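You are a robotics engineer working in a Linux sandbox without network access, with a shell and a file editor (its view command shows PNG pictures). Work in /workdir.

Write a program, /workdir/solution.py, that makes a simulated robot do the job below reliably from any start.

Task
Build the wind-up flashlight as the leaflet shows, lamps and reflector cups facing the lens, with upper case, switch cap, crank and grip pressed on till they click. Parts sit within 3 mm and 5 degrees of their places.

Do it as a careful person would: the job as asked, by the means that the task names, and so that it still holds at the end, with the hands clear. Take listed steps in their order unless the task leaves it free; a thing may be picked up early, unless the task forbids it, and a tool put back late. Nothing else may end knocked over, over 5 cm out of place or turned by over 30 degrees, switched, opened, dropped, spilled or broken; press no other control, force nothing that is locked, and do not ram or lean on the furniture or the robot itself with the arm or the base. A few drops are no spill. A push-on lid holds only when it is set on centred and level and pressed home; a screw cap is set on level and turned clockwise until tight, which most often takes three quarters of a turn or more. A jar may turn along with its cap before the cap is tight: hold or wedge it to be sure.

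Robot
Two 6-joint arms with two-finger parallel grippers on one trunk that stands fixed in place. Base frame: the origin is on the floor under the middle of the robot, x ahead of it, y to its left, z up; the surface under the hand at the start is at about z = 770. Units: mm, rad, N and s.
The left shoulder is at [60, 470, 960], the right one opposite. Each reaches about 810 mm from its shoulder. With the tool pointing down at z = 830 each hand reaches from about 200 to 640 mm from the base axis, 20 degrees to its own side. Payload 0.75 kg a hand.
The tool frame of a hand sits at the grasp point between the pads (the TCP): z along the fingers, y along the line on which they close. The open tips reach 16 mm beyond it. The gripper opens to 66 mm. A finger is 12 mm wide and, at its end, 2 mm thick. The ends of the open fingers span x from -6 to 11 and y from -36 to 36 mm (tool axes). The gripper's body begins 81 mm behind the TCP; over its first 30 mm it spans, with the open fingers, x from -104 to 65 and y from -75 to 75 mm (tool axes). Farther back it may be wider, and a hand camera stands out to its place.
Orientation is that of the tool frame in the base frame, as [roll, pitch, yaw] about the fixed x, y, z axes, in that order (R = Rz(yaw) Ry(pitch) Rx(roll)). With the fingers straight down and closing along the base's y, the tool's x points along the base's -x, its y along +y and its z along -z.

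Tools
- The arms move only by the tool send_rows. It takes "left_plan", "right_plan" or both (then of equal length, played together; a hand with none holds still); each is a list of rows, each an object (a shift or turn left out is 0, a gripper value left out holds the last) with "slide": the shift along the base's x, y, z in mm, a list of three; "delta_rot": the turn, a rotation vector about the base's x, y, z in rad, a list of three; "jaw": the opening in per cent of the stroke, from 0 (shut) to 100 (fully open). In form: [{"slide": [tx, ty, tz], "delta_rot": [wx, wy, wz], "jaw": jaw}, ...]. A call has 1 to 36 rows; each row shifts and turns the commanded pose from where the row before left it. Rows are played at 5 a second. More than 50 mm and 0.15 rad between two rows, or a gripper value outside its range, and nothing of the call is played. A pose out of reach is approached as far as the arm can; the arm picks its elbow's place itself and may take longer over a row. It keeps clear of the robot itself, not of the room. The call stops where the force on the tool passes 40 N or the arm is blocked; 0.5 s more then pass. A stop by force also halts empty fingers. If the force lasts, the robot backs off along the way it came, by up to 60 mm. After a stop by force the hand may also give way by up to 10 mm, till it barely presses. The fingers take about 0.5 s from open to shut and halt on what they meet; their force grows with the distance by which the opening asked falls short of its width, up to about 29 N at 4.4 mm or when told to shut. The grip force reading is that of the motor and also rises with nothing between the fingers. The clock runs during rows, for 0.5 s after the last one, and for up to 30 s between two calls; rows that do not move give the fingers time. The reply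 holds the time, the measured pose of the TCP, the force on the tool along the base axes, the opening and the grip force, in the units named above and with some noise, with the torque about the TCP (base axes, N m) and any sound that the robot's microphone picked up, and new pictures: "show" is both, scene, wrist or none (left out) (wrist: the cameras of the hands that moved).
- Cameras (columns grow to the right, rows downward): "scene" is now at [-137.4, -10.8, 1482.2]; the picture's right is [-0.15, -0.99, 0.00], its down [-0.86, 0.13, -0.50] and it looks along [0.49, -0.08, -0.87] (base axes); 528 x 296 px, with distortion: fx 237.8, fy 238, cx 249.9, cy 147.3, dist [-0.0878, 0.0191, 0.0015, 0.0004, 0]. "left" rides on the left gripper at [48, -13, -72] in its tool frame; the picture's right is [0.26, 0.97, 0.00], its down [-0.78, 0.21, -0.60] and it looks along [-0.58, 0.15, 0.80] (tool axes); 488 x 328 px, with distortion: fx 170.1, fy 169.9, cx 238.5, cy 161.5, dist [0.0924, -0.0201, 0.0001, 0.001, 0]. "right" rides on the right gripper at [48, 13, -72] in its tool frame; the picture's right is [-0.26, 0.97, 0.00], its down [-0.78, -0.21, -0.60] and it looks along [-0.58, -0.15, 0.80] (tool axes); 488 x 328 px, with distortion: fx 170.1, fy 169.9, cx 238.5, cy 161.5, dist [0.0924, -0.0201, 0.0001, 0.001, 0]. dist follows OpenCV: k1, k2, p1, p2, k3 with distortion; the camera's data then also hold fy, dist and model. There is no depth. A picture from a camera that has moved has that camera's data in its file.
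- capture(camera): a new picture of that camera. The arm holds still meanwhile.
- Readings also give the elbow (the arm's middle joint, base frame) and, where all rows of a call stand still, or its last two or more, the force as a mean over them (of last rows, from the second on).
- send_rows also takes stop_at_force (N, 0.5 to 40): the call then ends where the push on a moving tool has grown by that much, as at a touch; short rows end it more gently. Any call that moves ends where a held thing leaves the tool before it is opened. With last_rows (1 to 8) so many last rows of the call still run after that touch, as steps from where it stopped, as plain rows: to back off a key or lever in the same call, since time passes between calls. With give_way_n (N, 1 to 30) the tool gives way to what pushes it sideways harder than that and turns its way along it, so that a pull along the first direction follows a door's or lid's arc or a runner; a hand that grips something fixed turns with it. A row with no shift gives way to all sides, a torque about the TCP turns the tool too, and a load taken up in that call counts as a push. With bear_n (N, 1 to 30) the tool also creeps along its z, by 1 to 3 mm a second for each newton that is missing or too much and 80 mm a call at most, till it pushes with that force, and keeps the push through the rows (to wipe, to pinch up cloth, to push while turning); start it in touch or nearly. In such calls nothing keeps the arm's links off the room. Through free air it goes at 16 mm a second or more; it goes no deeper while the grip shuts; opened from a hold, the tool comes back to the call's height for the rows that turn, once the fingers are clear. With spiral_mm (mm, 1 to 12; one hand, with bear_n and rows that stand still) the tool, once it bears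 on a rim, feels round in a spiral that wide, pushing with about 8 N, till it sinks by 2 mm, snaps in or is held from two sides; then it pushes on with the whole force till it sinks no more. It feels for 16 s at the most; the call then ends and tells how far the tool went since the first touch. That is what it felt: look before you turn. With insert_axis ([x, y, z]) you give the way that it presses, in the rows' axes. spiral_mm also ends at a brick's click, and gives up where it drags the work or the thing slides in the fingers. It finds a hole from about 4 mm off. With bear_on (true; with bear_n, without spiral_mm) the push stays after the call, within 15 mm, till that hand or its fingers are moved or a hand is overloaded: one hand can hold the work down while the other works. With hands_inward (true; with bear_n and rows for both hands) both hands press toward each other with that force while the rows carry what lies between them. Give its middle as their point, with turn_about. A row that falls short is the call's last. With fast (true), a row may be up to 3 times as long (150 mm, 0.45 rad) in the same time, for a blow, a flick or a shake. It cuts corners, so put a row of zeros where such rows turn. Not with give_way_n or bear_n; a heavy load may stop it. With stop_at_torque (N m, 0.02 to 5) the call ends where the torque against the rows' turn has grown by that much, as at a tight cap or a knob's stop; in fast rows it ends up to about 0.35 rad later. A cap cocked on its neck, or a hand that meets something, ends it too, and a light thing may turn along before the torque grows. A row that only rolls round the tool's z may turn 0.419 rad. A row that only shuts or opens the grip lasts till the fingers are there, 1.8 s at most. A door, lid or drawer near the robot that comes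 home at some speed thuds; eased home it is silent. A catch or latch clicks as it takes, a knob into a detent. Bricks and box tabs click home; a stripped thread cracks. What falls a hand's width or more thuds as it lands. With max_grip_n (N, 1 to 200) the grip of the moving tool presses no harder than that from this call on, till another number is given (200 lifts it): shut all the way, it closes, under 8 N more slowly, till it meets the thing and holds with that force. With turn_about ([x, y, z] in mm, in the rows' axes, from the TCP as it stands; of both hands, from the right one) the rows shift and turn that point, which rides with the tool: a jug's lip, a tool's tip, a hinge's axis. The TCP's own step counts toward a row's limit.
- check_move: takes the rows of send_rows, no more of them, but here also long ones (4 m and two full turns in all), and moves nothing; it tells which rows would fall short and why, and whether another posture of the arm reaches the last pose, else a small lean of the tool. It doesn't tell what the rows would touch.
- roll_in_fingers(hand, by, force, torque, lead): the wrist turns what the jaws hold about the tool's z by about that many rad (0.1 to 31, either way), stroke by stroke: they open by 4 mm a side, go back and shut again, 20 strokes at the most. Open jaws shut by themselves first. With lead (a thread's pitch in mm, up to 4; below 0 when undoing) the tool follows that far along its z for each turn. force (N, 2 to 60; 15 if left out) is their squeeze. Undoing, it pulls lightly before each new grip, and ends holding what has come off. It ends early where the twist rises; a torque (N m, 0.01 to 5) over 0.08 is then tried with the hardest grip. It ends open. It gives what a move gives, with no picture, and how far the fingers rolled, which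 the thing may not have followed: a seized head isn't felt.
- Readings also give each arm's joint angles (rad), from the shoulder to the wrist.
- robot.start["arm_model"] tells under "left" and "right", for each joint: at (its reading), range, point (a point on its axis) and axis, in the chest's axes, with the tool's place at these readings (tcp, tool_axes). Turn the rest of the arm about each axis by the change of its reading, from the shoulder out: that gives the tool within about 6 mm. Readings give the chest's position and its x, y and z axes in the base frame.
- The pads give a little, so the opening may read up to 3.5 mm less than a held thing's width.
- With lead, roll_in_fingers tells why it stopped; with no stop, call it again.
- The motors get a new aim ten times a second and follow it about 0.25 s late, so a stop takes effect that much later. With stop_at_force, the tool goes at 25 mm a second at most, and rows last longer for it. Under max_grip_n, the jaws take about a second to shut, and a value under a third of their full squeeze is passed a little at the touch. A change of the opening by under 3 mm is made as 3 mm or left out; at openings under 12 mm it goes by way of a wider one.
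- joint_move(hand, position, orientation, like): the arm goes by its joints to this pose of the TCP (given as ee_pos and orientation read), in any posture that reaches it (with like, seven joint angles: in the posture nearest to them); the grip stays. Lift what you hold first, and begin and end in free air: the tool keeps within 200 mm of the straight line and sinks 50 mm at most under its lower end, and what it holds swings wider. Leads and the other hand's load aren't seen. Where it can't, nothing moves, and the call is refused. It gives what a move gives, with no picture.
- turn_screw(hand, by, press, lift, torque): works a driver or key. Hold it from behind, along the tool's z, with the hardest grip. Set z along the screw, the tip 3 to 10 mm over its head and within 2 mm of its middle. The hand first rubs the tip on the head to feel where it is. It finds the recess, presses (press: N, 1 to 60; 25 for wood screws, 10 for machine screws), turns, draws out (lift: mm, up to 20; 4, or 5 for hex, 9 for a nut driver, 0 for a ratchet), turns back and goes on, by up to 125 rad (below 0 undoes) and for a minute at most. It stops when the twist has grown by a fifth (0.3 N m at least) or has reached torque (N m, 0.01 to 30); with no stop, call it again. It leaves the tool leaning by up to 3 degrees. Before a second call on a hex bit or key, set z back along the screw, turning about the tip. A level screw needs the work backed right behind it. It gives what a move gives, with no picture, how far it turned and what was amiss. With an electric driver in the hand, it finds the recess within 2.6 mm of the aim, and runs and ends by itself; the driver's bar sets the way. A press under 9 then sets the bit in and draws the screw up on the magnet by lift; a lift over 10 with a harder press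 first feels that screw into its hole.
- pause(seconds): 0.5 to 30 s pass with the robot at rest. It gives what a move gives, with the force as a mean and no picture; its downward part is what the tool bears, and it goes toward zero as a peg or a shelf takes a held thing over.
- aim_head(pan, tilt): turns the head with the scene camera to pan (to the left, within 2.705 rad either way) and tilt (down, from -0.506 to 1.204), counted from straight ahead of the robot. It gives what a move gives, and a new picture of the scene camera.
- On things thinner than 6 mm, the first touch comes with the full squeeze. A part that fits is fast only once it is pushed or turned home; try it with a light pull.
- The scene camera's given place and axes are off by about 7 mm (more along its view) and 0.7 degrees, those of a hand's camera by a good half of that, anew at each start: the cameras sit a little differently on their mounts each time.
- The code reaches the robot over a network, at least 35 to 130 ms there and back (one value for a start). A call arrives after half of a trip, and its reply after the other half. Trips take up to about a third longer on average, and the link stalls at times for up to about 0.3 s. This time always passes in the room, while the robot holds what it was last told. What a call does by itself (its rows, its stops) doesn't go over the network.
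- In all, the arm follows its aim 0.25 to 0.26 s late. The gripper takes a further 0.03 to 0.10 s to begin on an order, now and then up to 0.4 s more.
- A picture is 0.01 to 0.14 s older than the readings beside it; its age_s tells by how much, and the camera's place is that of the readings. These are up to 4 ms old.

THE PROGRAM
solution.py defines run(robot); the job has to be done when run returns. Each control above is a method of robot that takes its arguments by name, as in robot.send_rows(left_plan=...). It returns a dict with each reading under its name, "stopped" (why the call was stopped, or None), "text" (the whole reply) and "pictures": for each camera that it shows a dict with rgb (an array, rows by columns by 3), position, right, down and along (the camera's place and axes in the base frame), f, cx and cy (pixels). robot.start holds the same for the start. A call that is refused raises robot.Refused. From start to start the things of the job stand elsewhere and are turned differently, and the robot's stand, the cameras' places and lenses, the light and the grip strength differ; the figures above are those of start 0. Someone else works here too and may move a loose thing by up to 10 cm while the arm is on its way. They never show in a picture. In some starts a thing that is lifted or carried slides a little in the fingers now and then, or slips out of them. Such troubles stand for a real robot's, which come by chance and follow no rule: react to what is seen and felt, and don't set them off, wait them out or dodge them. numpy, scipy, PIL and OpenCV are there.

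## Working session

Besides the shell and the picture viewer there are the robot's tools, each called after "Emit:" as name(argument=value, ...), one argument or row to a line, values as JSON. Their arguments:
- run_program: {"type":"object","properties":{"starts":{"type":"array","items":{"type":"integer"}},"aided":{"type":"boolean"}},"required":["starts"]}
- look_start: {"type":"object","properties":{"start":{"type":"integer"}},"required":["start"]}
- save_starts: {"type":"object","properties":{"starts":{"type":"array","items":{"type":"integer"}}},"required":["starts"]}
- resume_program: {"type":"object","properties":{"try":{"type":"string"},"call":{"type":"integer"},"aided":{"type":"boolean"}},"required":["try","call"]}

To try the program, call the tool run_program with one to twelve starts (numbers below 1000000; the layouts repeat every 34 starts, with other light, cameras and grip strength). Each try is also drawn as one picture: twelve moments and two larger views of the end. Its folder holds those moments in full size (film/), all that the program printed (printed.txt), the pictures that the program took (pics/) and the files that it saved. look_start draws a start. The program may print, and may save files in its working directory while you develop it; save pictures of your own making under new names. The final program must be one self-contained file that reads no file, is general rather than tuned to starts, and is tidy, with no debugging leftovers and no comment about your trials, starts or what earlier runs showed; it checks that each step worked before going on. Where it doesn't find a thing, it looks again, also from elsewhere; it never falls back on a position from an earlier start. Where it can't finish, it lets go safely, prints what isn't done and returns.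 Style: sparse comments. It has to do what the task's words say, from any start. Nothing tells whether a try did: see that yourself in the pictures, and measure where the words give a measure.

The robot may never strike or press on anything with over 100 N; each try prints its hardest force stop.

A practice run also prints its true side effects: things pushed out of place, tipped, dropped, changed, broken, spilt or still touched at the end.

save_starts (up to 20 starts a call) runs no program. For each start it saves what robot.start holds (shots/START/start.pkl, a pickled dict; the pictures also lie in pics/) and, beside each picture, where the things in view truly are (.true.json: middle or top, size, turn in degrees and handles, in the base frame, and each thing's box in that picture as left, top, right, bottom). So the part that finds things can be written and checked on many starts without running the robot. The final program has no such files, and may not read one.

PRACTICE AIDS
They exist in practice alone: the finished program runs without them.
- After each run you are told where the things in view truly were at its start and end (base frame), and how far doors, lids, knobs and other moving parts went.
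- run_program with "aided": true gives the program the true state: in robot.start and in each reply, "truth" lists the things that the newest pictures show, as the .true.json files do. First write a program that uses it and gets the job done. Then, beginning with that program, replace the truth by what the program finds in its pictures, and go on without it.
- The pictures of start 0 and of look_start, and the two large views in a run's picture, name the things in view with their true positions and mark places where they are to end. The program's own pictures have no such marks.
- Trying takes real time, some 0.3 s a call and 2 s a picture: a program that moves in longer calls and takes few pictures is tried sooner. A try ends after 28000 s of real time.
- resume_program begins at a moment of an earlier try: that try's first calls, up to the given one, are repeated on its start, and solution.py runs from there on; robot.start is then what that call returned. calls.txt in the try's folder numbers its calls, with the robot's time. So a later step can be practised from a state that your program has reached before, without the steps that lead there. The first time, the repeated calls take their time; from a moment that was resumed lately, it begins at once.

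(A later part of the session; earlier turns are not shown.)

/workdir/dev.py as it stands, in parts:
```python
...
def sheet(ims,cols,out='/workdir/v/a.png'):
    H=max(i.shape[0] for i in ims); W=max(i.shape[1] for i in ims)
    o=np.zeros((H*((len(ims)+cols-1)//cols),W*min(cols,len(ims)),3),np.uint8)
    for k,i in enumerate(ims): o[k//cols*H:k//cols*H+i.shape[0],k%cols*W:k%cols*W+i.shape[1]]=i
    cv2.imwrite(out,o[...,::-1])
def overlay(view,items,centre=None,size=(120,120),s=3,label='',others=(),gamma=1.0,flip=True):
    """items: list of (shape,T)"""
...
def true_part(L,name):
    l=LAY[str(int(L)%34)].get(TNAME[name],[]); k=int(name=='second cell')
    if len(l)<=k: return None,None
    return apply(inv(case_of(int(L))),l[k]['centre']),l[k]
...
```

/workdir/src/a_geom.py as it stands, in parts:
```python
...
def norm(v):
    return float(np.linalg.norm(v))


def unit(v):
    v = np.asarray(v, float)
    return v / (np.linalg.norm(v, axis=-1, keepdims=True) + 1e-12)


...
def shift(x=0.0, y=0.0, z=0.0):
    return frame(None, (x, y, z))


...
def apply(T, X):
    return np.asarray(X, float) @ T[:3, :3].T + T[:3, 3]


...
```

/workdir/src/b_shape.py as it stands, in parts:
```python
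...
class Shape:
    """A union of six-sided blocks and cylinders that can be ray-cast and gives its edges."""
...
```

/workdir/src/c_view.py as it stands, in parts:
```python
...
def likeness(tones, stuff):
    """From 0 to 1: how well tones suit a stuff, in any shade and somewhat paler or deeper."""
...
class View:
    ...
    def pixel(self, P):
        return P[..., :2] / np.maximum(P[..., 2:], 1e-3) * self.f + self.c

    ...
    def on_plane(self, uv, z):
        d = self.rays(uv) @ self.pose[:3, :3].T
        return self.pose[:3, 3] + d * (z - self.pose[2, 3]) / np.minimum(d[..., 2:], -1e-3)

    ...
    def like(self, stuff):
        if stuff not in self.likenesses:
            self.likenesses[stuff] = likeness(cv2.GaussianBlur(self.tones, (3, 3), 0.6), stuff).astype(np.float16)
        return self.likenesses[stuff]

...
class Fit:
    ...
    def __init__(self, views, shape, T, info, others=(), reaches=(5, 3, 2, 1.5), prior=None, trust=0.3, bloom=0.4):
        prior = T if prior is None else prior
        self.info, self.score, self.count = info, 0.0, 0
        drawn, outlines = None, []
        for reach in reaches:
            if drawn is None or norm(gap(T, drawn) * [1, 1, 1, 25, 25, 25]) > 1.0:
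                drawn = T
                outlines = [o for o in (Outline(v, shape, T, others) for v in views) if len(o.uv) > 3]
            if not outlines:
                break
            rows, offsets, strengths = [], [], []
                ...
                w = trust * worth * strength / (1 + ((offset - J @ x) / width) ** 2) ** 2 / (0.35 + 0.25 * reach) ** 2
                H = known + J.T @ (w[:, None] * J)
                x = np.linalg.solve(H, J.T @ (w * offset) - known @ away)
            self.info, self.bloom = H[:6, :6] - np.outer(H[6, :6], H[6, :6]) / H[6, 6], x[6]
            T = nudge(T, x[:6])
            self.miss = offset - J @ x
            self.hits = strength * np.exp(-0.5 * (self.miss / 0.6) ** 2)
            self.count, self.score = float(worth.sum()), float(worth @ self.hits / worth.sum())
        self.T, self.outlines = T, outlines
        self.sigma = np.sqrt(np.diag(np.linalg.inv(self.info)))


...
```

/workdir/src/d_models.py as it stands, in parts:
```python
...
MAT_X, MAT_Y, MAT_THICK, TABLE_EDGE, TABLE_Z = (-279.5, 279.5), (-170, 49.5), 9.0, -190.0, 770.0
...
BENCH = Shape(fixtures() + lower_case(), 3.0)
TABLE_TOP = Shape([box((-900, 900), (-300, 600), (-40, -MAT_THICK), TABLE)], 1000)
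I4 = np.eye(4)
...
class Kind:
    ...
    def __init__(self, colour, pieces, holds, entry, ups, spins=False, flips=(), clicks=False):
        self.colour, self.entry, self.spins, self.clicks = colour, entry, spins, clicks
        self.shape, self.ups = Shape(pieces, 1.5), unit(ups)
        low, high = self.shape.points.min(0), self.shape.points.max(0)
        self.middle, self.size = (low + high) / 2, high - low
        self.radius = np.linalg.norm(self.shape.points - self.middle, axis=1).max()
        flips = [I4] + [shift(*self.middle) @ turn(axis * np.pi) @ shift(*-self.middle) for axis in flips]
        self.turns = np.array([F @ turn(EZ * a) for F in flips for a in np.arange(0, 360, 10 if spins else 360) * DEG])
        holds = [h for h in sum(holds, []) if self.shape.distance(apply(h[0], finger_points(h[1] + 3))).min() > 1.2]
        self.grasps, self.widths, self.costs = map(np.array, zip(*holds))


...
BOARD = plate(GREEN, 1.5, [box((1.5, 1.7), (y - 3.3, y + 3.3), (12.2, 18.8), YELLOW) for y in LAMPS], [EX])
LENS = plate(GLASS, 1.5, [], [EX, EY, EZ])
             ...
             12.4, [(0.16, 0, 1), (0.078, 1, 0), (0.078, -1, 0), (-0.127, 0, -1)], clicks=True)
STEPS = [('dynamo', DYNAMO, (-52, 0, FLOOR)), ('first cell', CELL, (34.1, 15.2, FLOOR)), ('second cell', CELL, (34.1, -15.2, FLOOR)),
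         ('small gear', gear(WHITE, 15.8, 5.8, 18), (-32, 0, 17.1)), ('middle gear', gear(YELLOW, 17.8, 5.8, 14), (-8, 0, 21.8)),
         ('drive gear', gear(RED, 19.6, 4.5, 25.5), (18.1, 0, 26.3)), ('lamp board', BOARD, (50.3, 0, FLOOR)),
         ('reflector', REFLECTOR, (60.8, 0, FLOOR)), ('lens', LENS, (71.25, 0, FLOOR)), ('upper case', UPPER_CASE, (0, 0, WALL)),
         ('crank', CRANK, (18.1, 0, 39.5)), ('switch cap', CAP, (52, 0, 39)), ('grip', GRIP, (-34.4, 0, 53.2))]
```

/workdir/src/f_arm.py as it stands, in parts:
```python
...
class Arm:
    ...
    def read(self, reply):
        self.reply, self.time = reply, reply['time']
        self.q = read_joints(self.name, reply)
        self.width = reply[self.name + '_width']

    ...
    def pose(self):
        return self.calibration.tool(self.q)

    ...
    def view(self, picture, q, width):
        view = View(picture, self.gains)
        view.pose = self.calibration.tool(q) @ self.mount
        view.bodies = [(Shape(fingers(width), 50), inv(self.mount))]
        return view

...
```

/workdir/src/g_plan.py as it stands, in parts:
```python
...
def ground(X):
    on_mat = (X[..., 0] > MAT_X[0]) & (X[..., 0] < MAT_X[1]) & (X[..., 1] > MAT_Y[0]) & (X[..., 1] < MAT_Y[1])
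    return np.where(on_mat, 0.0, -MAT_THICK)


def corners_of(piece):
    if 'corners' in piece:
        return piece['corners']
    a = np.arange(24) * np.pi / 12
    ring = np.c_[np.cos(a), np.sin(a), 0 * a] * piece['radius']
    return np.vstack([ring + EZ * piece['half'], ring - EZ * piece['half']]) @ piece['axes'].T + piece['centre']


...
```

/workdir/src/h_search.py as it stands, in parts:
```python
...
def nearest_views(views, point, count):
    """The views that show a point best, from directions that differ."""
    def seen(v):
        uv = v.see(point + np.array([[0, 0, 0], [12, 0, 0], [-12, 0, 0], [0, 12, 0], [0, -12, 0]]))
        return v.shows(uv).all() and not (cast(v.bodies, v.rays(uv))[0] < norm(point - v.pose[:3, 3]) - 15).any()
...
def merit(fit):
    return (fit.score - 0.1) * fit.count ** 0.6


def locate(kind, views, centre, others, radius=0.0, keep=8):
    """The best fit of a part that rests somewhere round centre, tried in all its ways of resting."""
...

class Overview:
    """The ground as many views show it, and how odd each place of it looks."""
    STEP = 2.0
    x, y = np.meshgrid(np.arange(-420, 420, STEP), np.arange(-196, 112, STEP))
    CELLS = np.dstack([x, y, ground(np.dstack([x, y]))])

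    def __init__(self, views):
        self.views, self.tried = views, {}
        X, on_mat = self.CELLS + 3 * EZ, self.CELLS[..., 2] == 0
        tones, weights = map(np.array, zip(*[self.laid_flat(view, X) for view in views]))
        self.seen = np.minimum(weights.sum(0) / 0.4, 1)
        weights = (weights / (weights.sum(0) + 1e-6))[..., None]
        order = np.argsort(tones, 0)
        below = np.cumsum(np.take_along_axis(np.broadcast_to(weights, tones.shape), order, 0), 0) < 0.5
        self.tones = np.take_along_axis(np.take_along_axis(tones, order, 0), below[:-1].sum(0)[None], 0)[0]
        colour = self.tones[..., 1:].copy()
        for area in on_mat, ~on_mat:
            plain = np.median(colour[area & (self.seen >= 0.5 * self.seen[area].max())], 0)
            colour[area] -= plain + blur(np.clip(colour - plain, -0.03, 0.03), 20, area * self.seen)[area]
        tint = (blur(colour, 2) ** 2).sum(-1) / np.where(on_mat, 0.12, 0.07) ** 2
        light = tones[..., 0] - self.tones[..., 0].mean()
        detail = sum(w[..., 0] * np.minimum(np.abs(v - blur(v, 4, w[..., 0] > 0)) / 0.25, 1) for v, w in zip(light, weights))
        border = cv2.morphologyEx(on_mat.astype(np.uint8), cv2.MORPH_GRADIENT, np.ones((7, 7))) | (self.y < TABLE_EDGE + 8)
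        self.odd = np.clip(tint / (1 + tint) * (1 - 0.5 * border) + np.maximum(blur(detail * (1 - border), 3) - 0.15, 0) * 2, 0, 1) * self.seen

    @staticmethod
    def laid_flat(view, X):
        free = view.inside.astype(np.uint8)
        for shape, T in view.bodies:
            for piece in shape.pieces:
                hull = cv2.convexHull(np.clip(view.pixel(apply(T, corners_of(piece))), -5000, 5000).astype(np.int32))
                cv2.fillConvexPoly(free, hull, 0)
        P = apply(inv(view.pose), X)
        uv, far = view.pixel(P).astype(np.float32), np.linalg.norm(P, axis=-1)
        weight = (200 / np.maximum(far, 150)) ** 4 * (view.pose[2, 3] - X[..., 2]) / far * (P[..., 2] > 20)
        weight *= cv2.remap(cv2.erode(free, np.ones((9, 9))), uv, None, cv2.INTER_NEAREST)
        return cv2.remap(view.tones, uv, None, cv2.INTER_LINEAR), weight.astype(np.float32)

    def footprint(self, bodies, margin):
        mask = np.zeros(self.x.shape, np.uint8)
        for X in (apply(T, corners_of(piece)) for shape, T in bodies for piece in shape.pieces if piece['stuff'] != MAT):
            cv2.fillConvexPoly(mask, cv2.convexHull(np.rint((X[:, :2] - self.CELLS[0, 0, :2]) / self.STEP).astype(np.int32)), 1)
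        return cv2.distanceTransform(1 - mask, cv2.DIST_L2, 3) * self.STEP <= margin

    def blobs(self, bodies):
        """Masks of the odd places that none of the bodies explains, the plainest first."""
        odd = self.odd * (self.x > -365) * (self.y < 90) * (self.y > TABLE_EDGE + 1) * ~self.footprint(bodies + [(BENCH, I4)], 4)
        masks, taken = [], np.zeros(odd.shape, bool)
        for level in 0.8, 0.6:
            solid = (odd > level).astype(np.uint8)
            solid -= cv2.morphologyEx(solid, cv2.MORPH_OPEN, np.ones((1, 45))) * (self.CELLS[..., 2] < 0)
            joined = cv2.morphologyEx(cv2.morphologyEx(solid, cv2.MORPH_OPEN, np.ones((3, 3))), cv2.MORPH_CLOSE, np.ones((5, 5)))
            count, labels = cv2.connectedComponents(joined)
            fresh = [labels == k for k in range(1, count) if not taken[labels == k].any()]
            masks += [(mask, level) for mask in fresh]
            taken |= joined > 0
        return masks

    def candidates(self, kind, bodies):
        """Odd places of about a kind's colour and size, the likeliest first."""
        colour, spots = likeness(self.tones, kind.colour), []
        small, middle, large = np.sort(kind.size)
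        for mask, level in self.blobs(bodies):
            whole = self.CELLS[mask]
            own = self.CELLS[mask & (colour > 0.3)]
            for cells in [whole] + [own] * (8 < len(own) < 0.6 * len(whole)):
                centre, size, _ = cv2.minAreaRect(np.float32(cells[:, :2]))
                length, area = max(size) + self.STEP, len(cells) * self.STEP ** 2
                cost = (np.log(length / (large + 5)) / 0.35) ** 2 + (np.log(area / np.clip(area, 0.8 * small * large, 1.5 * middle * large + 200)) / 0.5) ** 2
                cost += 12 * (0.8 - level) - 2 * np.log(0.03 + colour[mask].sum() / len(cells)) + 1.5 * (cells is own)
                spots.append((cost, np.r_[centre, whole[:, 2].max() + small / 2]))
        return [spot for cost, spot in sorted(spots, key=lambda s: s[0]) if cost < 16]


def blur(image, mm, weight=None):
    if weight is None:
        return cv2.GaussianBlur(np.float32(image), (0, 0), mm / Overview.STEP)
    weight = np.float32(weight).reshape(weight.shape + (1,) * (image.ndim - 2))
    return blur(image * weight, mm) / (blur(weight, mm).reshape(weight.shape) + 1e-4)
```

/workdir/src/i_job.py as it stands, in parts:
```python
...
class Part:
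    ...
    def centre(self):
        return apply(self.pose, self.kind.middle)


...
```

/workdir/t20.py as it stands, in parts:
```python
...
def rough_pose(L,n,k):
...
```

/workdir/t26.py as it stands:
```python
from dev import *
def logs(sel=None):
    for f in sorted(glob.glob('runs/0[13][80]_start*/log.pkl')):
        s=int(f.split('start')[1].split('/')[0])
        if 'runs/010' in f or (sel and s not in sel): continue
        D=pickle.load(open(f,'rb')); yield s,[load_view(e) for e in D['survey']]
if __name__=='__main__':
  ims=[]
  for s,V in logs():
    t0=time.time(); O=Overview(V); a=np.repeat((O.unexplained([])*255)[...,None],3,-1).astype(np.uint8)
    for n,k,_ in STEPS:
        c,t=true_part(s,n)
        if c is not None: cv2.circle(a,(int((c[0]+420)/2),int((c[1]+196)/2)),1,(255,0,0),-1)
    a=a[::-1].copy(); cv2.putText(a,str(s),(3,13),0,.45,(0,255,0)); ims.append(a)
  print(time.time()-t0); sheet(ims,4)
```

View /workdir/v/a.png

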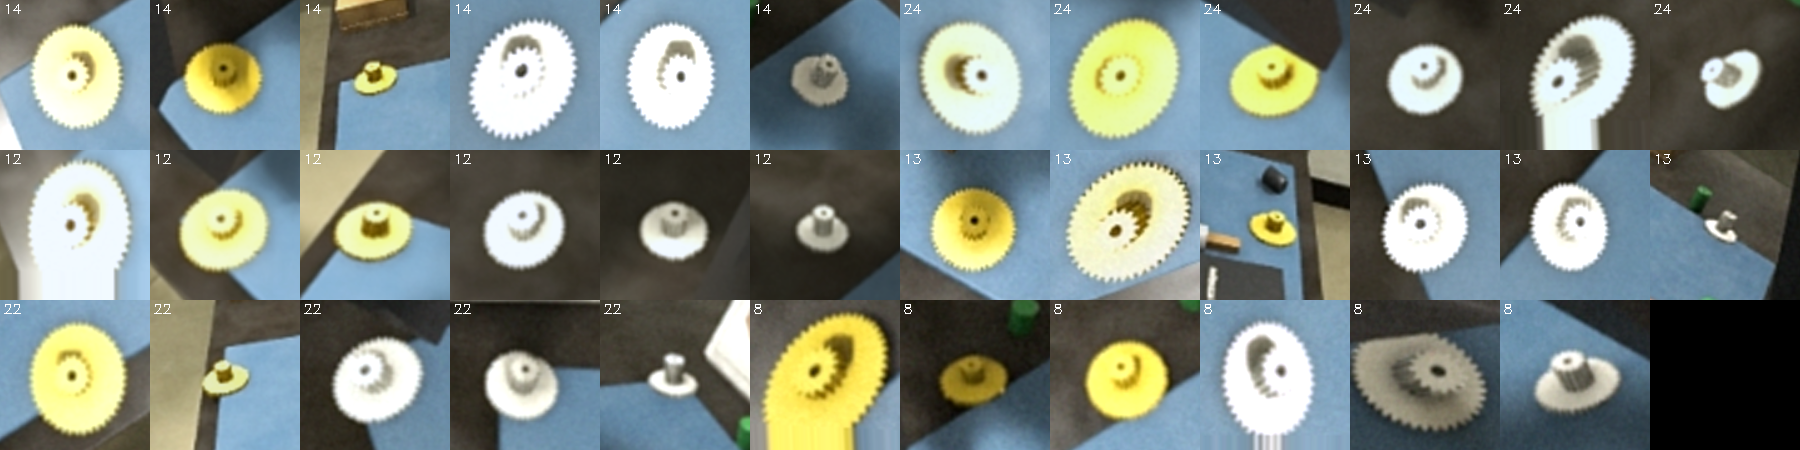

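```bash
cd /workdir; export OMP_NUM_THREADS=1; python - <<'E'
s=open('src/c_view.py').read()
s=s.replace("""            self.likenesses[stuff] = likeness(cv2.GaussianBlur(self.tones, (3, 3), 0.6), stuff).astype(np.float16)
""","""            tones = cv2.GaussianBlur(self.tones, (3, 3), 0.6)
            glare = np.clip((self.fine[::self.ZOOM, ::self.ZOOM, :2].min(-1) - 215.0) / 30, 0, 0.9) * (stuff in (YELLOW, WHITE))
            self.likenesses[stuff] = np.maximum(likeness(tones, stuff), glare).astype(np.float16)
""")
open('src/c_view.py','w').write(s)
s=open('src/h_search.py').read()
a=s.index("        colour = self.tones[..., 1:].copy()"); b=s.index("        light = tones[..., 0]")
s=s[:a]+'''        colour = self.tones[..., 1:].copy()
        mat, table = (np.median(colour[area & (self.seen >= 0.5 * self.seen[area].max())], 0) for area in (on_mat, ~on_mat))
        mixed = table + np.clip((colour - table) @ (mat - table) / norm(mat - table) ** 2, 0, 1)[..., None] * (mat - table)
        for area, plain in (on_mat, mat), (~on_mat, table):
            colour[area] -= plain + blur(np.clip(colour - plain, -0.03, 0.03), 20, area * self.seen)[area]
        border = cv2.morphologyEx(on_mat.astype(np.uint8), cv2.MORPH_GRADIENT, np.ones((5, 5))) > 0
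        colour[border] = (self.tones[..., 1:] - mixed)[border]
        tint = (blur(colour, 2) ** 2).sum(-1) / np.where(on_mat | border, 0.12, 0.07) ** 2
'''+s[b:]
a=s.index("        light = tones[..., 0]"); b=s.index("    @staticmethod\n    def laid_flat")
s=s[:a]+'''        detail = sum(w * np.minimum(np.abs(v - blur(v, 4, w > 0)) / 0.25, 1) for v, w in zip(tones[..., 0], weights[..., 0]))
        smooth = ~(cv2.dilate(border.astype(np.uint8), np.ones((3, 3))) > 0) & (self.y > TABLE_EDGE + 7)
        self.odd = np.clip(tint / (1 + tint) + np.maximum(blur(detail, 3, smooth) - 0.15, 0) * 2, 0, 1) * self.seen

'''+s[b:]
s=s.replace("self.seen = np.minimum(weights.sum(0) / 0.4, 1)","self.seen = np.minimum(weights.sum(0) / 0.15, 1)").replace("        self.views, self.tried = views, {}\n","        self.views = views\n")
s=s.replace('''

def blur(image''','''
    def find(self, kind, bodies):
        """The best fit of a kind among the likeliest places, or None."""
        fits = []
        for spot in self.candidates(kind, bodies)[:4]:
            views = nearest_views(self.views, spot, 3)
            if views:
                fits.append(locate(kind, views, spot, [(BENCH, I4), (TABLE_TOP, I4)] + bodies, 12, 5))
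                if fits[-1].score > kind.sure:
                    break
        best = max(fits, key=lambda fit: fit.score, default=None)
        return best if best and best.score > 0.7 * kind.sure else None


def blur(image''')
open('src/h_search.py','w').write(s)
s=open('src/d_models.py').read()
s=s.replace("        self.shape, self.ups = Shape(pieces, 1.5), unit(ups)\n","        self.shape, self.ups = Shape(pieces, 1.5), unit(ups)\n        self.sure = {MIRROR: 0.46, STEEL: 0.35, GREY: 0.37, WHITE: 0.36, GLASS: 0.4}.get(colour, 0.27)\n")
open('src/d_models.py','w').write(s)
E
cat > t28.py <<'E'
from t26 import *
ORDER=['upper case','drive gear','middle gear','first cell','second cell','switch cap','small gear','crank','grip','dynamo','reflector']
K={n:k for n,k,_ in STEPS}
def dist(s,n,c):
    names=['first cell','second cell'] if 'cell' in n else [n]
    return min([norm(c-t) for t in (true_part(s,m)[0] for m in names) if t is not None]+[999])
for s,V in logs([int(x) for x in sys.argv[1].split(',')]):
    O=Overview(V); B=[(BOARD.shape,shift(135,0,0)),(LENS.shape,shift(195,0,0))]; out=[]; t0=time.time()
    for n in ORDER:
        k=K[n]; f=O.find(k,B)
        if f is None: out.append(n[:3]+':NONE'); continue
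        d=dist(s,n,apply(f.T,k.middle)); B.append((k.shape,f.T))
        out.append('%s:%.0f%s'%(n[:3],100*f.score,'' if d<3.5 else '(X%.0f)'%d))
    print(s,' '.join(out),'%.0fs'%(time.time()-t0),flush=True)
E
(python t28.py 14,21,24,32,9,1,10,11,12 > /tmp/a.txt &  python t28.py 13,22,28,29,3,33,6,8 > /tmp/b.txt; wait); cat /tmp/a.txt /tmp/b.txt
```

```text
14 upp:64 dri:35 mid:28 fir:31 sec:28 swi:69 sma:45 cra:46 gri:37 dyn:29 ref:56 19s
21 upp:58 dri:48 mid:42 fir:34 sec:34 swi:30 sma:49 cra:47 gri:28 dyn:32(X362) ref:37(X136) 31s
24 upp:42 dri:48 mid:43 fir:34 sec:34 swi:64 sma:54 cra:51 gri:35 dyn:36 ref:43(X22) 20s
32 upp:48 dri:42 mid:26 fir:32 sec:30 swi:27 sma:51 cra:43 gri:38 dyn:42 ref:39(X138) 26s
9 upp:45 dri:25 mid:28 fir:32 sec:22 swi:30 sma:51 cra:54 gri:25 dyn:31 ref:60 22s
1 upp:53 dri:45 mid:35 fir:31 sec:32 swi:33 sma:58 cra:49 gri:28 dyn:NONE ref:54 16s
10 upp:52 dri:40 mid:42 fir:27 sec:26 swi:32 sma:55 cra:51 gri:43 dyn:33 ref:49 17s
11 upp:39 dri:35 mid:30 fir:43 sec:30 swi:68 sma:44 cra:45 gri:42 dyn:38 ref:56 18s
12 upp:58 dri:40 mid:35 fir:33 sec:32 swi:35 sma:60 cra:60 gri:31 dyn:50 ref:55 19s
13 upp:50 dri:36 mid:33 fir:33 sec:32 swi:39 sma:60 cra:53 gri:37 dyn:35 ref:45(X251) 23s
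22 upp:46 dri:33 mid:43 fir:28 sec:32 swi:56 sma:45 cra:42 gri:30 dyn:38 ref:35(X14) 24s
28 upp:47 dri:42 mid:27 fir:32 sec:33 swi:63 sma:56 cra:39(X197) gri:31 dyn:39 ref:47 22s
29 upp:55 dri:39 mid:37 fir:34 sec:33 swi:55 sma:56 cra:37 gri:28 dyn:46 ref:43 25s
3 upp:50 dri:29 mid:37 fir:36 sec:24 swi:35 sma:51 cra:48 gri:44 dyn:44 ref:53 15s
33 upp:51 dri:32 mid:34 fir:30 sec:30 swi:33(X6) sma:54 cra:51 gri:34 dyn:46 ref:47(X176) 25s
6 upp:48 dri:45 mid:34 fir:29 sec:36 swi:56 sma:54 cra:30 gri:37 dyn:39 ref:40 30s
8 upp:55 dri:46 mid:34 fir:31 sec:28 swi:57 sma:47 cra:43 gri:40 dyn:NONE ref:37(X4) 24s
```

```bash
cd /workdir; export OMP_NUM_THREADS=1; cat > t31.py <<'E'
from t26 import *
from t20 import rough_pose
K={n:k for n,k,_ in STEPS}; ims=[]
jobs=[(21,'reflector'),(24,'reflector'),(32,'reflector'),(13,'reflector'),(22,'reflector'),(33,'reflector'),(1,'dynamo'),(8,'dynamo'),(21,'dynamo'),(28,'crank')]
LG=dict(logs([j[0] for j in jobs]))
for s,n in jobs:
    V=LG[s]; O=Overview(V); B=[(BOARD.shape,shift(135,0,0)),(LENS.shape,shift(195,0,0))]; k=K[n]
    B+=[(K[m].shape,rough_pose(s,m,K[m])) for m in K if m not in (n,'lamp board','lens','reflector') and rough_pose(s,m,K[m]) is not None]
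    c=true_part(s,n)[0]; C=O.candidates(k,B); print(s,n,c.round(),[tuple(int(a) for a in x[:2]) for x in C[:5]])
    W=nearest_views(V,c,3); f=locate(k,W,c,[(BENCH,I4),(TABLE_TOP,I4)]+B,0,5); print('   true %.2f'%f.score,(apply(f.T,k.middle)-c).round(1),[int(norm(v.pose[:3,3]-c)) for v in W])
    ims+=[overlay(v,[(k.shape,f.T)],v.see(c),(75,75),2.4,str(s)) for v in W]+[np.zeros((180,180,3),np.uint8)]*(3-len(W))
    j,i=int((c[1]+196)/2),int((c[0]+420)/2); a=np.pad(O.odd,30)[j:j+60,i:i+60][::-1]; ims.append(cv2.resize(np.repeat((a*255).astype(np.uint8)[...,None],3,-1),(180,180)))
sheet(ims,8)
E
python t31.py
```

```text
21 reflector [163. -52.  15.] [(-100, -180), (101, -180), (360, 83), (-16, 43), (233, 53)]
   true 0.48 [ 0.5 -0.1  1.1] [172, 216, 233]
24 reflector [  2. -54.  15.] [(364, 81), (214, 53), (-203, 54), (6, -55), (0, 36)]
   true 0.26 [  0.  -18.2   0.4] [159, 182, 189]
32 reflector [118.  65.  12.] [(360, 82), (285, 76), (45, -79), (154, 69), (0, 37)]
   true 0.38 [-0.3 -0.3  0.5] [189, 255, 248]
13 reflector [298.  -3.  12.] [(100, -180), (-245, 53), (304, 6), (357, 79), (242, 53)]
   true 0.52 [0.2 0.3 0.1] [186, 193, 220]
22 reflector [250.  76.  -3.] [(99, -184), (362, 83), (-187, 66), (234, 72), (-274, 59)]
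   true 0.57 [ 0.2  0.6 -0. ] [343, 414]
33 reflector [100. -50.  15.] [(-104, -181), (104, -36), (358, 83), (-31, -178), (-252, 69)]
   true 0.41 [-0.2  0.1  0.9] [160, 192, 180]
1 dynamo [-112.   37.   12.] [(-79, -182), (102, -174), (371, 80), (-2, 39), (-120, 49)]
   true 0.40 [-0.4  0.  -0.1] [211, 229, 290]
8 dynamo [-128.   62.    3.] [(-4, -181), (-103, -181), (-25, 47), (364, 84), (76, -182)]
   true 0.32 [-0.5 -0.3 -0.1] [168, 265, 236]
21 dynamo [175.  60.   7.] [(172, -31), (178, 69), (178, 69), (-100, -180), (101, -180)]
   true 0.28 [0.3 0.7 0.9] [180, 213, 285]
28 crank [ 178. -158.    7.] [(-3, -180), (305, 51), (153, -161), (152, -165), (305, 45)]
   true 0.47 [-0.1 -0.4  0. ] [192, 354]
```

View /workdir/v/a.png

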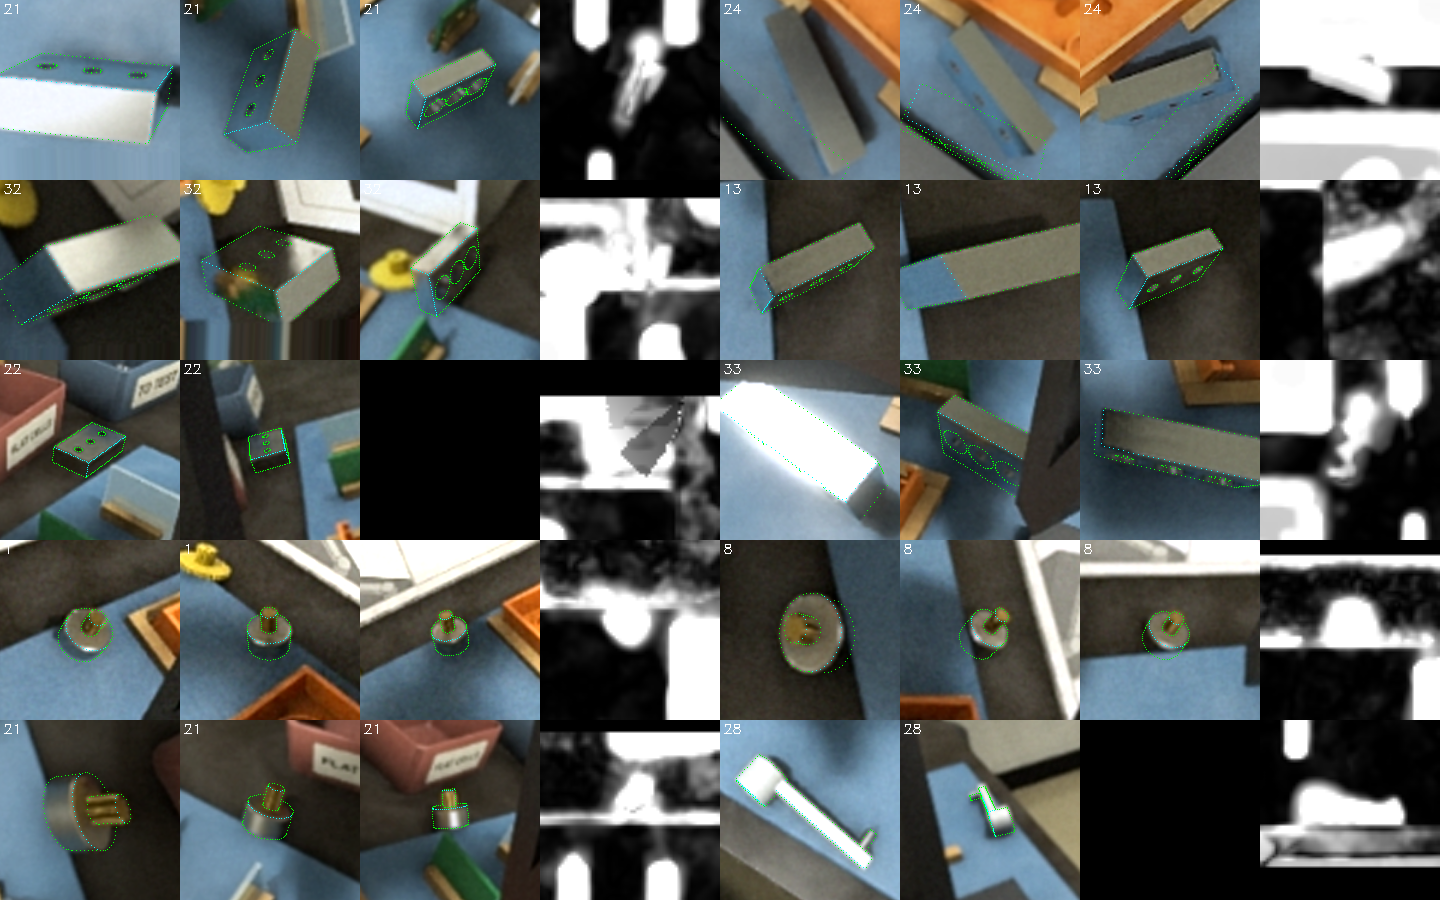

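```bash
cd /workdir; export OMP_NUM_THREADS=1; python - <<'E'
s=open('src/h_search.py').read()
s=s.replace("X, on_mat = self.CELLS + 3 * EZ, self.CELLS[..., 2] == 0","X, on_mat = self.CELLS, self.CELLS[..., 2] == 0")
s=s.replace("""        weight *= cv2.remap(cv2.erode(free""","""        weight *= np.where(ground(view.on_plane(uv, 0)) > X[..., 2], 0.02, 1)
        weight *= cv2.remap(cv2.erode(free""")
s=s.replace("cost += 12 * (0.8 - level) -","cost += 12 * (0.8 - level) + 3 * (centre[1] < MAT_Y[0]) -")
s=s.replace("    return (fit.score - 0.1) * fit.count ** 0.6","    return (fit.support - 0.08) * fit.count ** 0.6")
s=s.replace("if fits[-1].score > kind.sure:","if fits[-1].support > kind.sure:").replace("key=lambda fit: fit.score, default=None)\n        return best if best and best.score >","key=lambda fit: fit.support, default=None)\n        return best if best and best.support >")
open('src/h_search.py','w').write(s)
s=open('src/c_view.py').read()
s=s.replace("self.info, self.score, self.count = info, 0.0, 0","self.info, self.score, self.support, self.count = info, 0.0, 0.0, 0")
s=s.replace("""        self.T, self.outlines = T, outlines
""","""        if self.count and outlines:
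            sides = np.concatenate([8 * k + 4 * (o.outer == HOLE) + 4 * (o.inner == HOLE) * (o.outer != HOLE) + (o.normal > 0) @ [1, 2] for k, o in enumerate(outlines)])
            weight = np.bincount(sides, worth)
            rates = (np.bincount(sides, worth * self.hits) + 0.5 * self.score + 1e-6) / (weight + 0.5)
            self.support = float(np.exp(np.average(np.log(rates), weights=np.sqrt(weight))))
        self.T, self.outlines = T, outlines
""")
open('src/c_view.py','w').write(s)
s=open('t28.py').read()
s=s.replace("""        k=K[n]; f=O.find(k,B)
""","""        k=K[n]; LOG.clear(); f=O.find(k,B)
""").replace("out.append('%s:%.0f%s'%(n[:3],100*f.score,'' if d<3.5 else '(X%.0f)'%d))","out.append('%s:%.0f%s'%(n[:3],100*f.support,'' if d<3.5 else '(X%.0f)'%d)+''.join('[%.0f/%.0f]'%(100*g.support,100*g.score) for g in LOG if g is not f and dist(s,n,apply(g.T,k.middle))>10))")
s=s.replace("for s,V in logs","import dev\nLOG=[]; _l=dev.locate\ndef loc(*a):\n    LOG.append(_l(*a)); return LOG[-1]\ndev.locate=loc\nfor s,V in logs")
open('t28.py','w').write(s)
E
(python t28.py 14,21,24,32,9,1,10,11,12 > /tmp/a.txt &  python t28.py 13,22,28,29,3,33,6,8 > /tmp/b.txt; wait); cat /tmp/a.txt /tmp/b.txt
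```

```text
14 upp:61 dri:35 mid:28 fir:31 sec:27 swi:68 sma:44 cra:42 gri:35 dyn:29[16/17][15/16][10/15] ref:58[29/32] 19s
21 upp:59 dri:47 mid:39 fir:33 sec:34 swi:30 sma:48 cra:44 gri:27 dyn:NONE ref:NONE 24s
24 upp:42 dri:47 mid:41 fir:35 sec:33 swi:63 sma:53 cra:49 gri:35 dyn:31[14/18][13/18][19/23] ref:NONE 25s
32 upp:51 dri:41 mid:27 fir:30 sec:31 swi:25[7/8][6/7] sma:51[21/24] cra:35[9/12][12/13][12/17] gri:36 dyn:39 ref:37[23/25][26/29][21/36] 31s
9 upp:43 dri:25[4/5][4/4][4/4] mid:27 fir:32 sec:20[4/4][3/4] swi:30 sma:51 cra:48 gri:21[17/19][7/8][6/8] dyn:26[11/13][20/22][23/25] ref:57 20s
1 upp:57 dri:44 mid:32 fir:33 sec:33 swi:34 sma:57 cra:55 gri:63(X283) dyn:NONE ref:49 17s
10 upp:52 dri:39 mid:41 fir:25[4/5] sec:24[4/5][6/7] swi:32 sma:54 cra:45 gri:41 dyn:33[21/25][12/13][10/11] ref:47 18s
11 upp:41 dri:31 mid:29 fir:41 sec:27 swi:68 sma:43 cra:44 gri:36 dyn:36 ref:47[30/34] 17s
12 upp:55 dri:40 mid:35 fir:32 sec:32 swi:34 sma:56 cra:58 gri:26[9/12][23/27] dyn:50 ref:49 18s
13 upp:50 dri:31 mid:30 fir:32 sec:32 swi:38 sma:60 cra:50 gri:34[6/8][9/11][7/9] dyn:34[12/16][9/15] ref:50[29/32][40/47] 21s
22 upp:44 dri:30 mid:40 fir:31 sec:35 swi:55 sma:43 cra:40 gri:26[12/14][9/13] dyn:NONE ref:NONE 26s
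28 upp:46 dri:42 mid:25[8/9][7/9] fir:31 sec:32 swi:61 sma:56[13/14] cra:46 gri:29[16/24] dyn:38 ref:47 19s
29 upp:27(X4) dri:37 mid:34 fir:33 sec:33[12/15] swi:53 sma:54 cra:32[18/23][7/11] gri:26[11/13][11/15] dyn:45 ref:33[13/23][26/33][27/30] 29s
3 upp:47 dri:28 mid:36 fir:36 sec:23[10/12][6/6] swi:34 sma:50 cra:41 gri:43 dyn:42 ref:51 17s
33 upp:50 dri:30 mid:33 fir:30 sec:36 swi:29(X6)[7/8][8/10] sma:54 cra:43 gri:32[7/15][14/18] dyn:44 ref:32[27/29][14/17][30/37] 23s
6 upp:50 dri:44 mid:33 fir:28 sec:36 swi:55 sma:52 cra:28[7/8][9/14][13/15] gri:35 dyn:37 ref:NONE 30s
8 upp:53 dri:46 mid:33 fir:31 sec:29 swi:56 sma:46 cra:37 gri:37 dyn:32[23/26][8/15] ref:46 16s
```

```bash
cd /workdir; export OMP_NUM_THREADS=1; cat > t29.py <<'E'
from t26 import *
from t20 import rough_pose
K={n:k for n,k,_ in STEPS}; ims=[]
for s,V in logs([int(x) for x in sys.argv[1].split(',')]):
    O=Overview(V); B=[(BOARD.shape,shift(135,0,0)),(LENS.shape,shift(195,0,0))]
    for n in ['upper case','drive gear','middle gear','first cell','second cell','switch cap','small gear']:
        if rough_pose(s,n,K[n]) is not None: B.append((K[n].shape,rough_pose(s,n,K[n])))
    a=np.repeat((O.odd*200)[...,None],3,-1).astype(np.uint8)
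    for m,l in O.blobs(B): a[m]=(255,255,0) if l>.7 else (0,200,200)
    a=cv2.resize(a,None,fx=2,fy=2)
    for n,col in (('dynamo',(255,0,0)),('crank',(0,120,0)),('reflector',(0,0,255)),('grip',(255,0,255))):
        c,t=true_part(s,n); cv2.circle(a,(int((c[0]+420)),int((c[1]+196))),3,col,-1)
    a=a[::-1].copy(); cv2.putText(a,str(s),(3,13),0,.45,(0,255,0)); ims.append(a)
sheet(ims,2)
E
python t29.py 21,24,1,22,6,33
```

```text
(no output)
```

View /workdir/v/a.png

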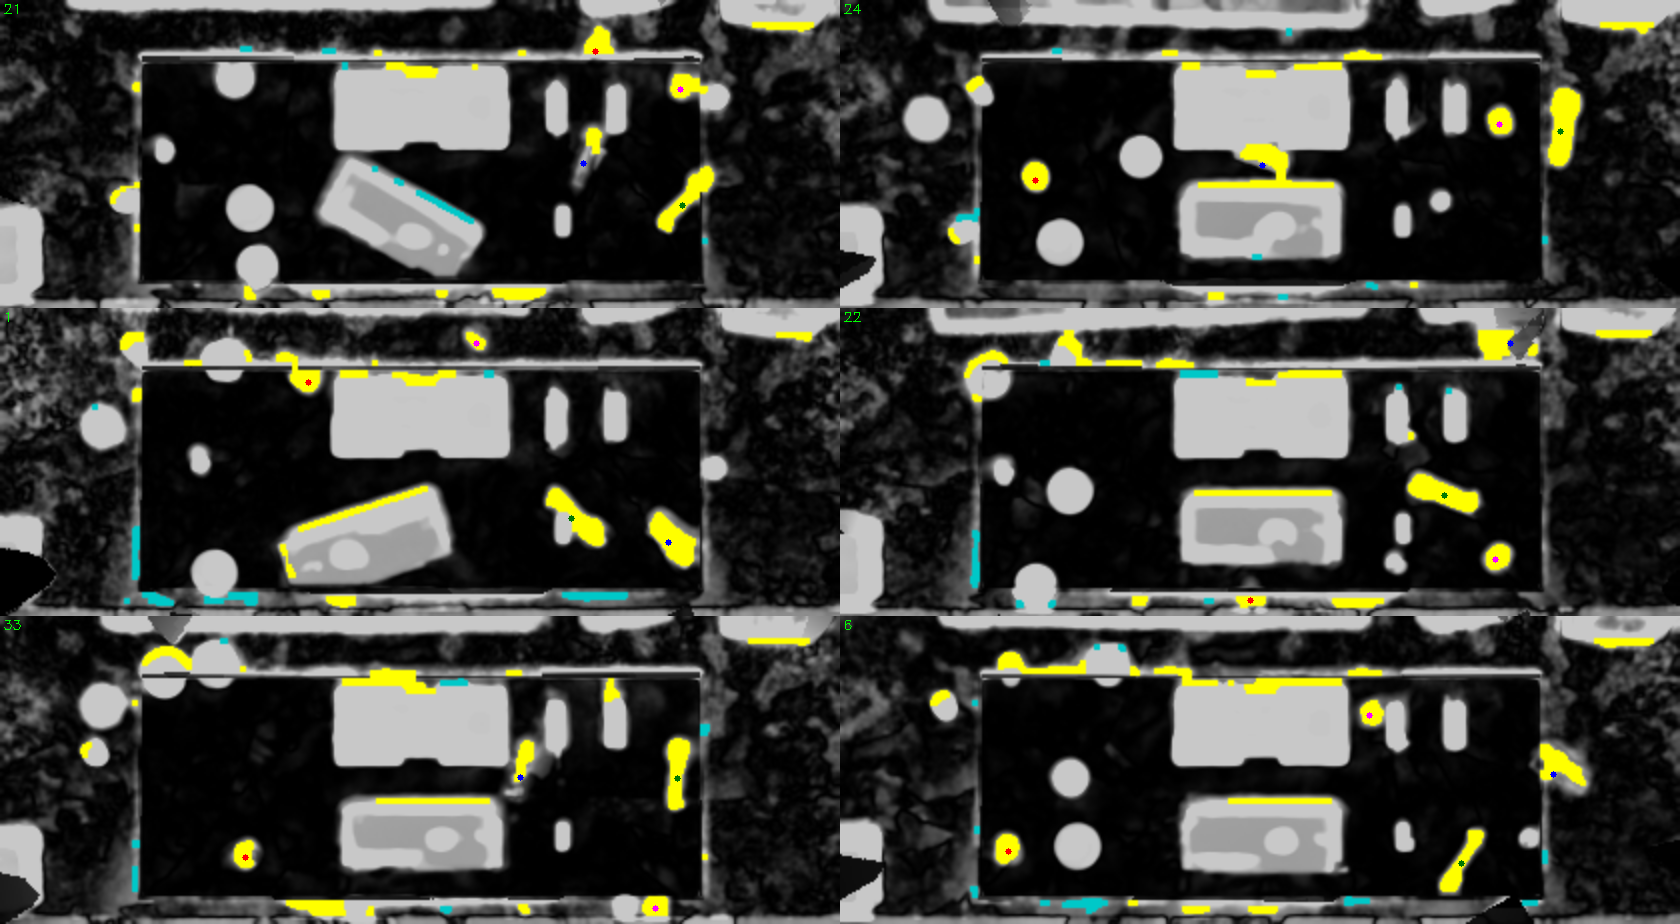

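```bash
cd /workdir; export OMP_NUM_THREADS=1; python - <<'E'
s=open('src/h_search.py').read()
a=s.index("class Overview:")
s=s[:a]+'''class Overview:
    """A level just over the ground as many views show it, and how odd each place of it looks that no known body hides."""
    STEP = 2.0
    x, y = np.meshgrid(np.arange(-366, 366, STEP), np.arange(-196, 96, STEP))
    CELLS = np.dstack([x, y, ground(np.dstack([x, y]))])

    def __init__(self, views, bodies, height=0.0):
        on_mat = self.CELLS[..., 2] == 0
        tones, weights = map(np.array, zip(*[self.laid_flat(view, bodies, height) for view in views]))
        seen = np.minimum(weights.sum(0) / 0.1, 1)
        weights /= weights.sum(0) + 1e-6
        order = np.argsort(tones, 0)
        below = np.cumsum(np.take_along_axis(np.broadcast_to(weights[..., None], tones.shape), order, 0), 0) < 0.5
        self.tones = np.take_along_axis(np.take_along_axis(tones, order, 0), below[:-1].sum(0)[None], 0)[0]
        colour = self.tones[..., 1:].copy()
        mat, table = np.array(LOOKS[MAT][:2]), np.array(LOOKS[TABLE][:2])
        mixed = colour - table - np.clip((colour - table) @ (mat - table) / norm(mat - table) ** 2, 0, 1.1)[..., None] * (mat - table)
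        band = int(7 + 0.5 * height)
        border = cv2.morphologyEx(on_mat.astype(np.uint8), cv2.MORPH_GRADIENT, np.ones((band, band))) > 0
        for area, plain in (on_mat, mat), (~on_mat, table):
            colour[area] -= plain + self.blur(np.clip(colour - plain, -0.06, 0.06), 25, (area & ~border) * seen)[area]
        colour[border] = mixed[border]
        tint = (self.blur(colour, 2, seen) ** 2).sum(-1) / np.where(on_mat | border, 0.12, 0.07) ** 2
        light = tones[..., 0]
        detail = sum(w * np.minimum(np.abs(v - self.blur(v, 4, w > 0)) / 0.25, 1) for v, w in zip(light, weights))
        detail = self.blur(detail, 3, ~border * (self.y > TABLE_EDGE + 7) * seen)
        self.odd = np.clip(tint / (1 + tint) + 2 * np.maximum(detail - 0.15, 0), 0, 1) * seen * (self.y > TABLE_EDGE + 1)

    def blur(self, image, mm, weight):
        weight = np.float32(weight).reshape(weight.shape + (1,) * (image.ndim - 2))
        total, count = (cv2.GaussianBlur(np.float32(a), (0, 0), mm / self.STEP) for a in (image * weight, weight))
        return total / (count.reshape(weight.shape) + 0.01)

    def laid_flat(self, view, bodies, height):
        free, to_cam = view.inside.astype(np.uint8), inv(view.pose)
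        for shape, T in view.bodies + [(shape, to_cam @ T) for shape, T in bodies + [(BENCH, I4)]]:
            for piece in shape.pieces:
                P = apply(T, corners_of(piece))
                if piece['stuff'] != MAT and P[:, 2].min() > 1:
                    cv2.fillConvexPoly(free, cv2.convexHull(np.clip(view.pixel(P), -5000, 5000).astype(np.int32)), 0)
        X = self.CELLS + height * EZ
        P = apply(to_cam, X)
        uv, far = view.pixel(P).astype(np.float32), np.linalg.norm(P, axis=-1)
        weight = (200 / np.maximum(far, 150)) ** 4 * (view.pose[2, 3] - X[..., 2]) / far * (P[..., 2] > 20)
        weight *= np.where(ground(view.on_plane(uv, 0)) == self.CELLS[..., 2], 1, 0.02 + (height > 0))
        weight *= cv2.remap(cv2.erode(free, np.ones((7, 7))), uv, None, cv2.INTER_NEAREST)
        return cv2.remap(view.tones, uv, None, cv2.INTER_LINEAR), weight.astype(np.float32)

    def blobs(self):
        """Masks of the odd places, with how odd they are at least."""
        blobs, taken = [], np.zeros(self.odd.shape, bool)
        for level in 0.8, 0.6:
            solid = (self.odd > level).astype(np.uint8)
            solid -= cv2.morphologyEx(solid, cv2.MORPH_OPEN, np.ones((1, 45))) * (self.CELLS[..., 2] < 0)
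            solid = cv2.morphologyEx(cv2.morphologyEx(solid, cv2.MORPH_OPEN, np.ones((3, 3))), cv2.MORPH_CLOSE, np.ones((7, 7)))
            count, labels = cv2.connectedComponents(solid)
            blobs += [(labels == k, level) for k in range(1, count) if taken[labels == k].mean() < 0.6]
            taken |= solid > 0
        return blobs

    def spots(self, kind):
        """Odd places, each with a cost for how little its size and colour suit a kind."""
        colour, (small, middle, large) = likeness(self.tones, kind.colour), np.sort(kind.size)
        for mask, level in self.blobs():
            whole, own = self.CELLS[mask], self.CELLS[mask & (colour > 0.3)]
            for cells in [whole] + [own] * (8 < len(own) < 0.6 * len(whole)):
                centre, size, _ = cv2.minAreaRect(np.float32(cells[:, :2]))
                area = len(cells) * self.STEP ** 2
                cost = (np.log((max(size) + self.STEP) / (large + 5)) / 0.35) ** 2
                cost += (np.log(area / np.clip(area, 0.8 * small * large, 1.5 * middle * large + 200)) / 0.5) ** 2
                cost += 10 * (0.8 - level) + 3 * (centre[1] < MAT_Y[0]) + 5 * (centre[1] > 82) + 1.5 * (cells is own)
                yield cost - 2 * np.log(0.03 + colour[mask].sum() / len(cells)), np.r_[centre, whole[:, 2].max() + small / 2]


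def candidates(kind, views, bodies):
    """The places where the views may show a part of this kind, the likeliest first."""
    heights = [0] + [30] * (kind.colour in (MIRROR, GLASS))
    spots = []
    for cost, spot in sorted((s for h in heights for s in Overview(views, bodies, h).spots(kind)), key=lambda s: s[0]):
        if cost < 16 and all(norm(spot - other) > 10 for other in spots):
            spots.append(spot)
    return spots


def find(kind, views, bodies):
    """The best fit of a kind among its likeliest places, or None."""
    fits = []
    for spot in candidates(kind, views, bodies)[:4]:
        nearest = nearest_views(views, spot, 3)
        if nearest:
            fits.append(locate(kind, nearest, spot, [(BENCH, I4), (TABLE_TOP, I4)] + bodies, 12, 5))
            if fits[-1].support > kind.sure:
                break
    best = max(fits, key=lambda fit: fit.support, default=None)
    return best if best and best.support > 0.7 * kind.sure else None
'''
open('src/h_search.py','w').write(s)
s=open('t28.py').read()
s=s.replace("O=Overview(V); ","").replace("O.find(k,B)","dev.find(k,V,B)")
open('t28.py','w').write(s)
s=open('t29.py').read()
s=s.replace("O=Overview(V); ","").replace("    a=np.repeat((O.odd","    O=Overview(V,B,float(sys.argv[2]))\n    a=np.repeat((O.odd").replace("O.blobs(B)","O.blobs()").replace("c[0]+420","c[0]+366")
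open('t29.py','w').write(s)
E
python t29.py 21,24,1,22,6,33 0; cp v/a.png v/b.png;  python t29.py 21,24,33,6 30; python -c "
import cv2,numpy as np
cv2.imwrite('v/a.png',np.vstack([cv2.imread('v/b.png'),cv2.imread('v/a.png')]))"
(python t28.py 14,21,24,32,9,1,10,11,12 > /tmp/a.txt &  python t28.py 13,22,28,29,3,33,6,8 > /tmp/b.txt; wait); cat /tmp/a.txt /tmp/b.txt
```

```text
14 upp:61 dri:35 mid:28 fir:31 sec:27 swi:68 sma:44 cra:42 gri:34 dyn:29[16/19][11/14][9/11] ref:53 20s
21 upp:59 dri:46 mid:39 fir:33 sec:34 swi:30 sma:48 cra:44 gri:25[9/15][21/22][11/13] dyn:NONE ref:45[28/39][23/24][23/24] 29s
24 upp:42 dri:48 mid:40 fir:33 sec:34 swi:63 sma:53 cra:49 gri:35 dyn:31[13/15][11/14][10/12] ref:NONE 32s
32 upp:50 dri:41 mid:24[4/5][7/11][6/6] fir:31 sec:30 swi:25[4/5][5/6][7/8] sma:51 cra:42 gri:35 dyn:40 ref:37[25/32][15/15][14/14] 34s
9 upp:43 dri:25[4/5][4/4][4/4] mid:27 fir:31 sec:20[4/4][3/4][4/5] swi:30 sma:51 cra:48 gri:NONE dyn:26[13/14][10/13][11/11] ref:57 28s
1 upp:57 dri:43 mid:32 fir:33 sec:31 swi:34 sma:57 cra:44 gri:26[13/18][9/10][9/11] dyn:39 ref:49 21s
10 upp:52 dri:42 mid:42 fir:25[4/5][6/7] sec:24[4/5][6/7][5/5] swi:32 sma:54[16/19] cra:46[6/8] gri:41 dyn:33[21/25][9/14][16/17] ref:47 27s
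11 upp:41 dri:30 mid:29 fir:41 sec:27 swi:68 sma:43 cra:44 gri:36 dyn:36 ref:49[21/26][17/23] 27s
12 upp:55 dri:40 mid:35 fir:33 sec:23[3/4][6/6][9/11] swi:34 sma:56 cra:58 gri:26[9/13][6/12][8/16] dyn:50 ref:49[16/29] 29s
13 upp:50 dri:31 mid:30 fir:32 sec:32 swi:38 sma:60 cra:50 gri:34[8/9] dyn:33(X89)[19/23][14/15] ref:40[14/17][19/23][25/32] 27s
22 upp:44 dri:30 mid:40 fir:32 sec:25[9/11][4/5][3/4] swi:55 sma:43 cra:40 gri:26[5/13][17/19][23/32] dyn:37[12/15] ref:57[17/27][22/32][24/27] 29s
28 upp:46 dri:42 mid:24[8/9][8/10][3/4] fir:32 sec:32 swi:61 sma:56 cra:34[14/16][10/11][30/32] gri:29[8/9] dyn:38 ref:47 37s
29 upp:NONE dri:37 mid:34 fir:32 sec:32 swi:53 sma:54 cra:32[7/10][18/23][27/31] gri:26[11/14][7/12][5/12] dyn:45 ref:33[23/27][16/26] 52s
3 upp:47 dri:28 mid:35 fir:36 sec:22[4/5][10/12][6/6] swi:34 sma:50 cra:42 gri:41 dyn:42 ref:51 21s
33 upp:49 dri:31 mid:33 fir:32 sec:29 swi:29(X6) sma:54 cra:43 gri:32 dyn:44 ref:32[18/22][22/24][22/30] 30s
6 upp:51 dri:44 mid:33 fir:28 sec:36 swi:55 sma:52 cra:29[7/9][11/15][18/20] gri:34 dyn:37 ref:36[26/36][20/23][16/18] 43s
8 upp:50 dri:46 mid:32 fir:31 sec:27 swi:56 sma:46 cra:37 gri:37 dyn:NONE ref:32(X4)[10/22][21/22][13/16] 30s
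```

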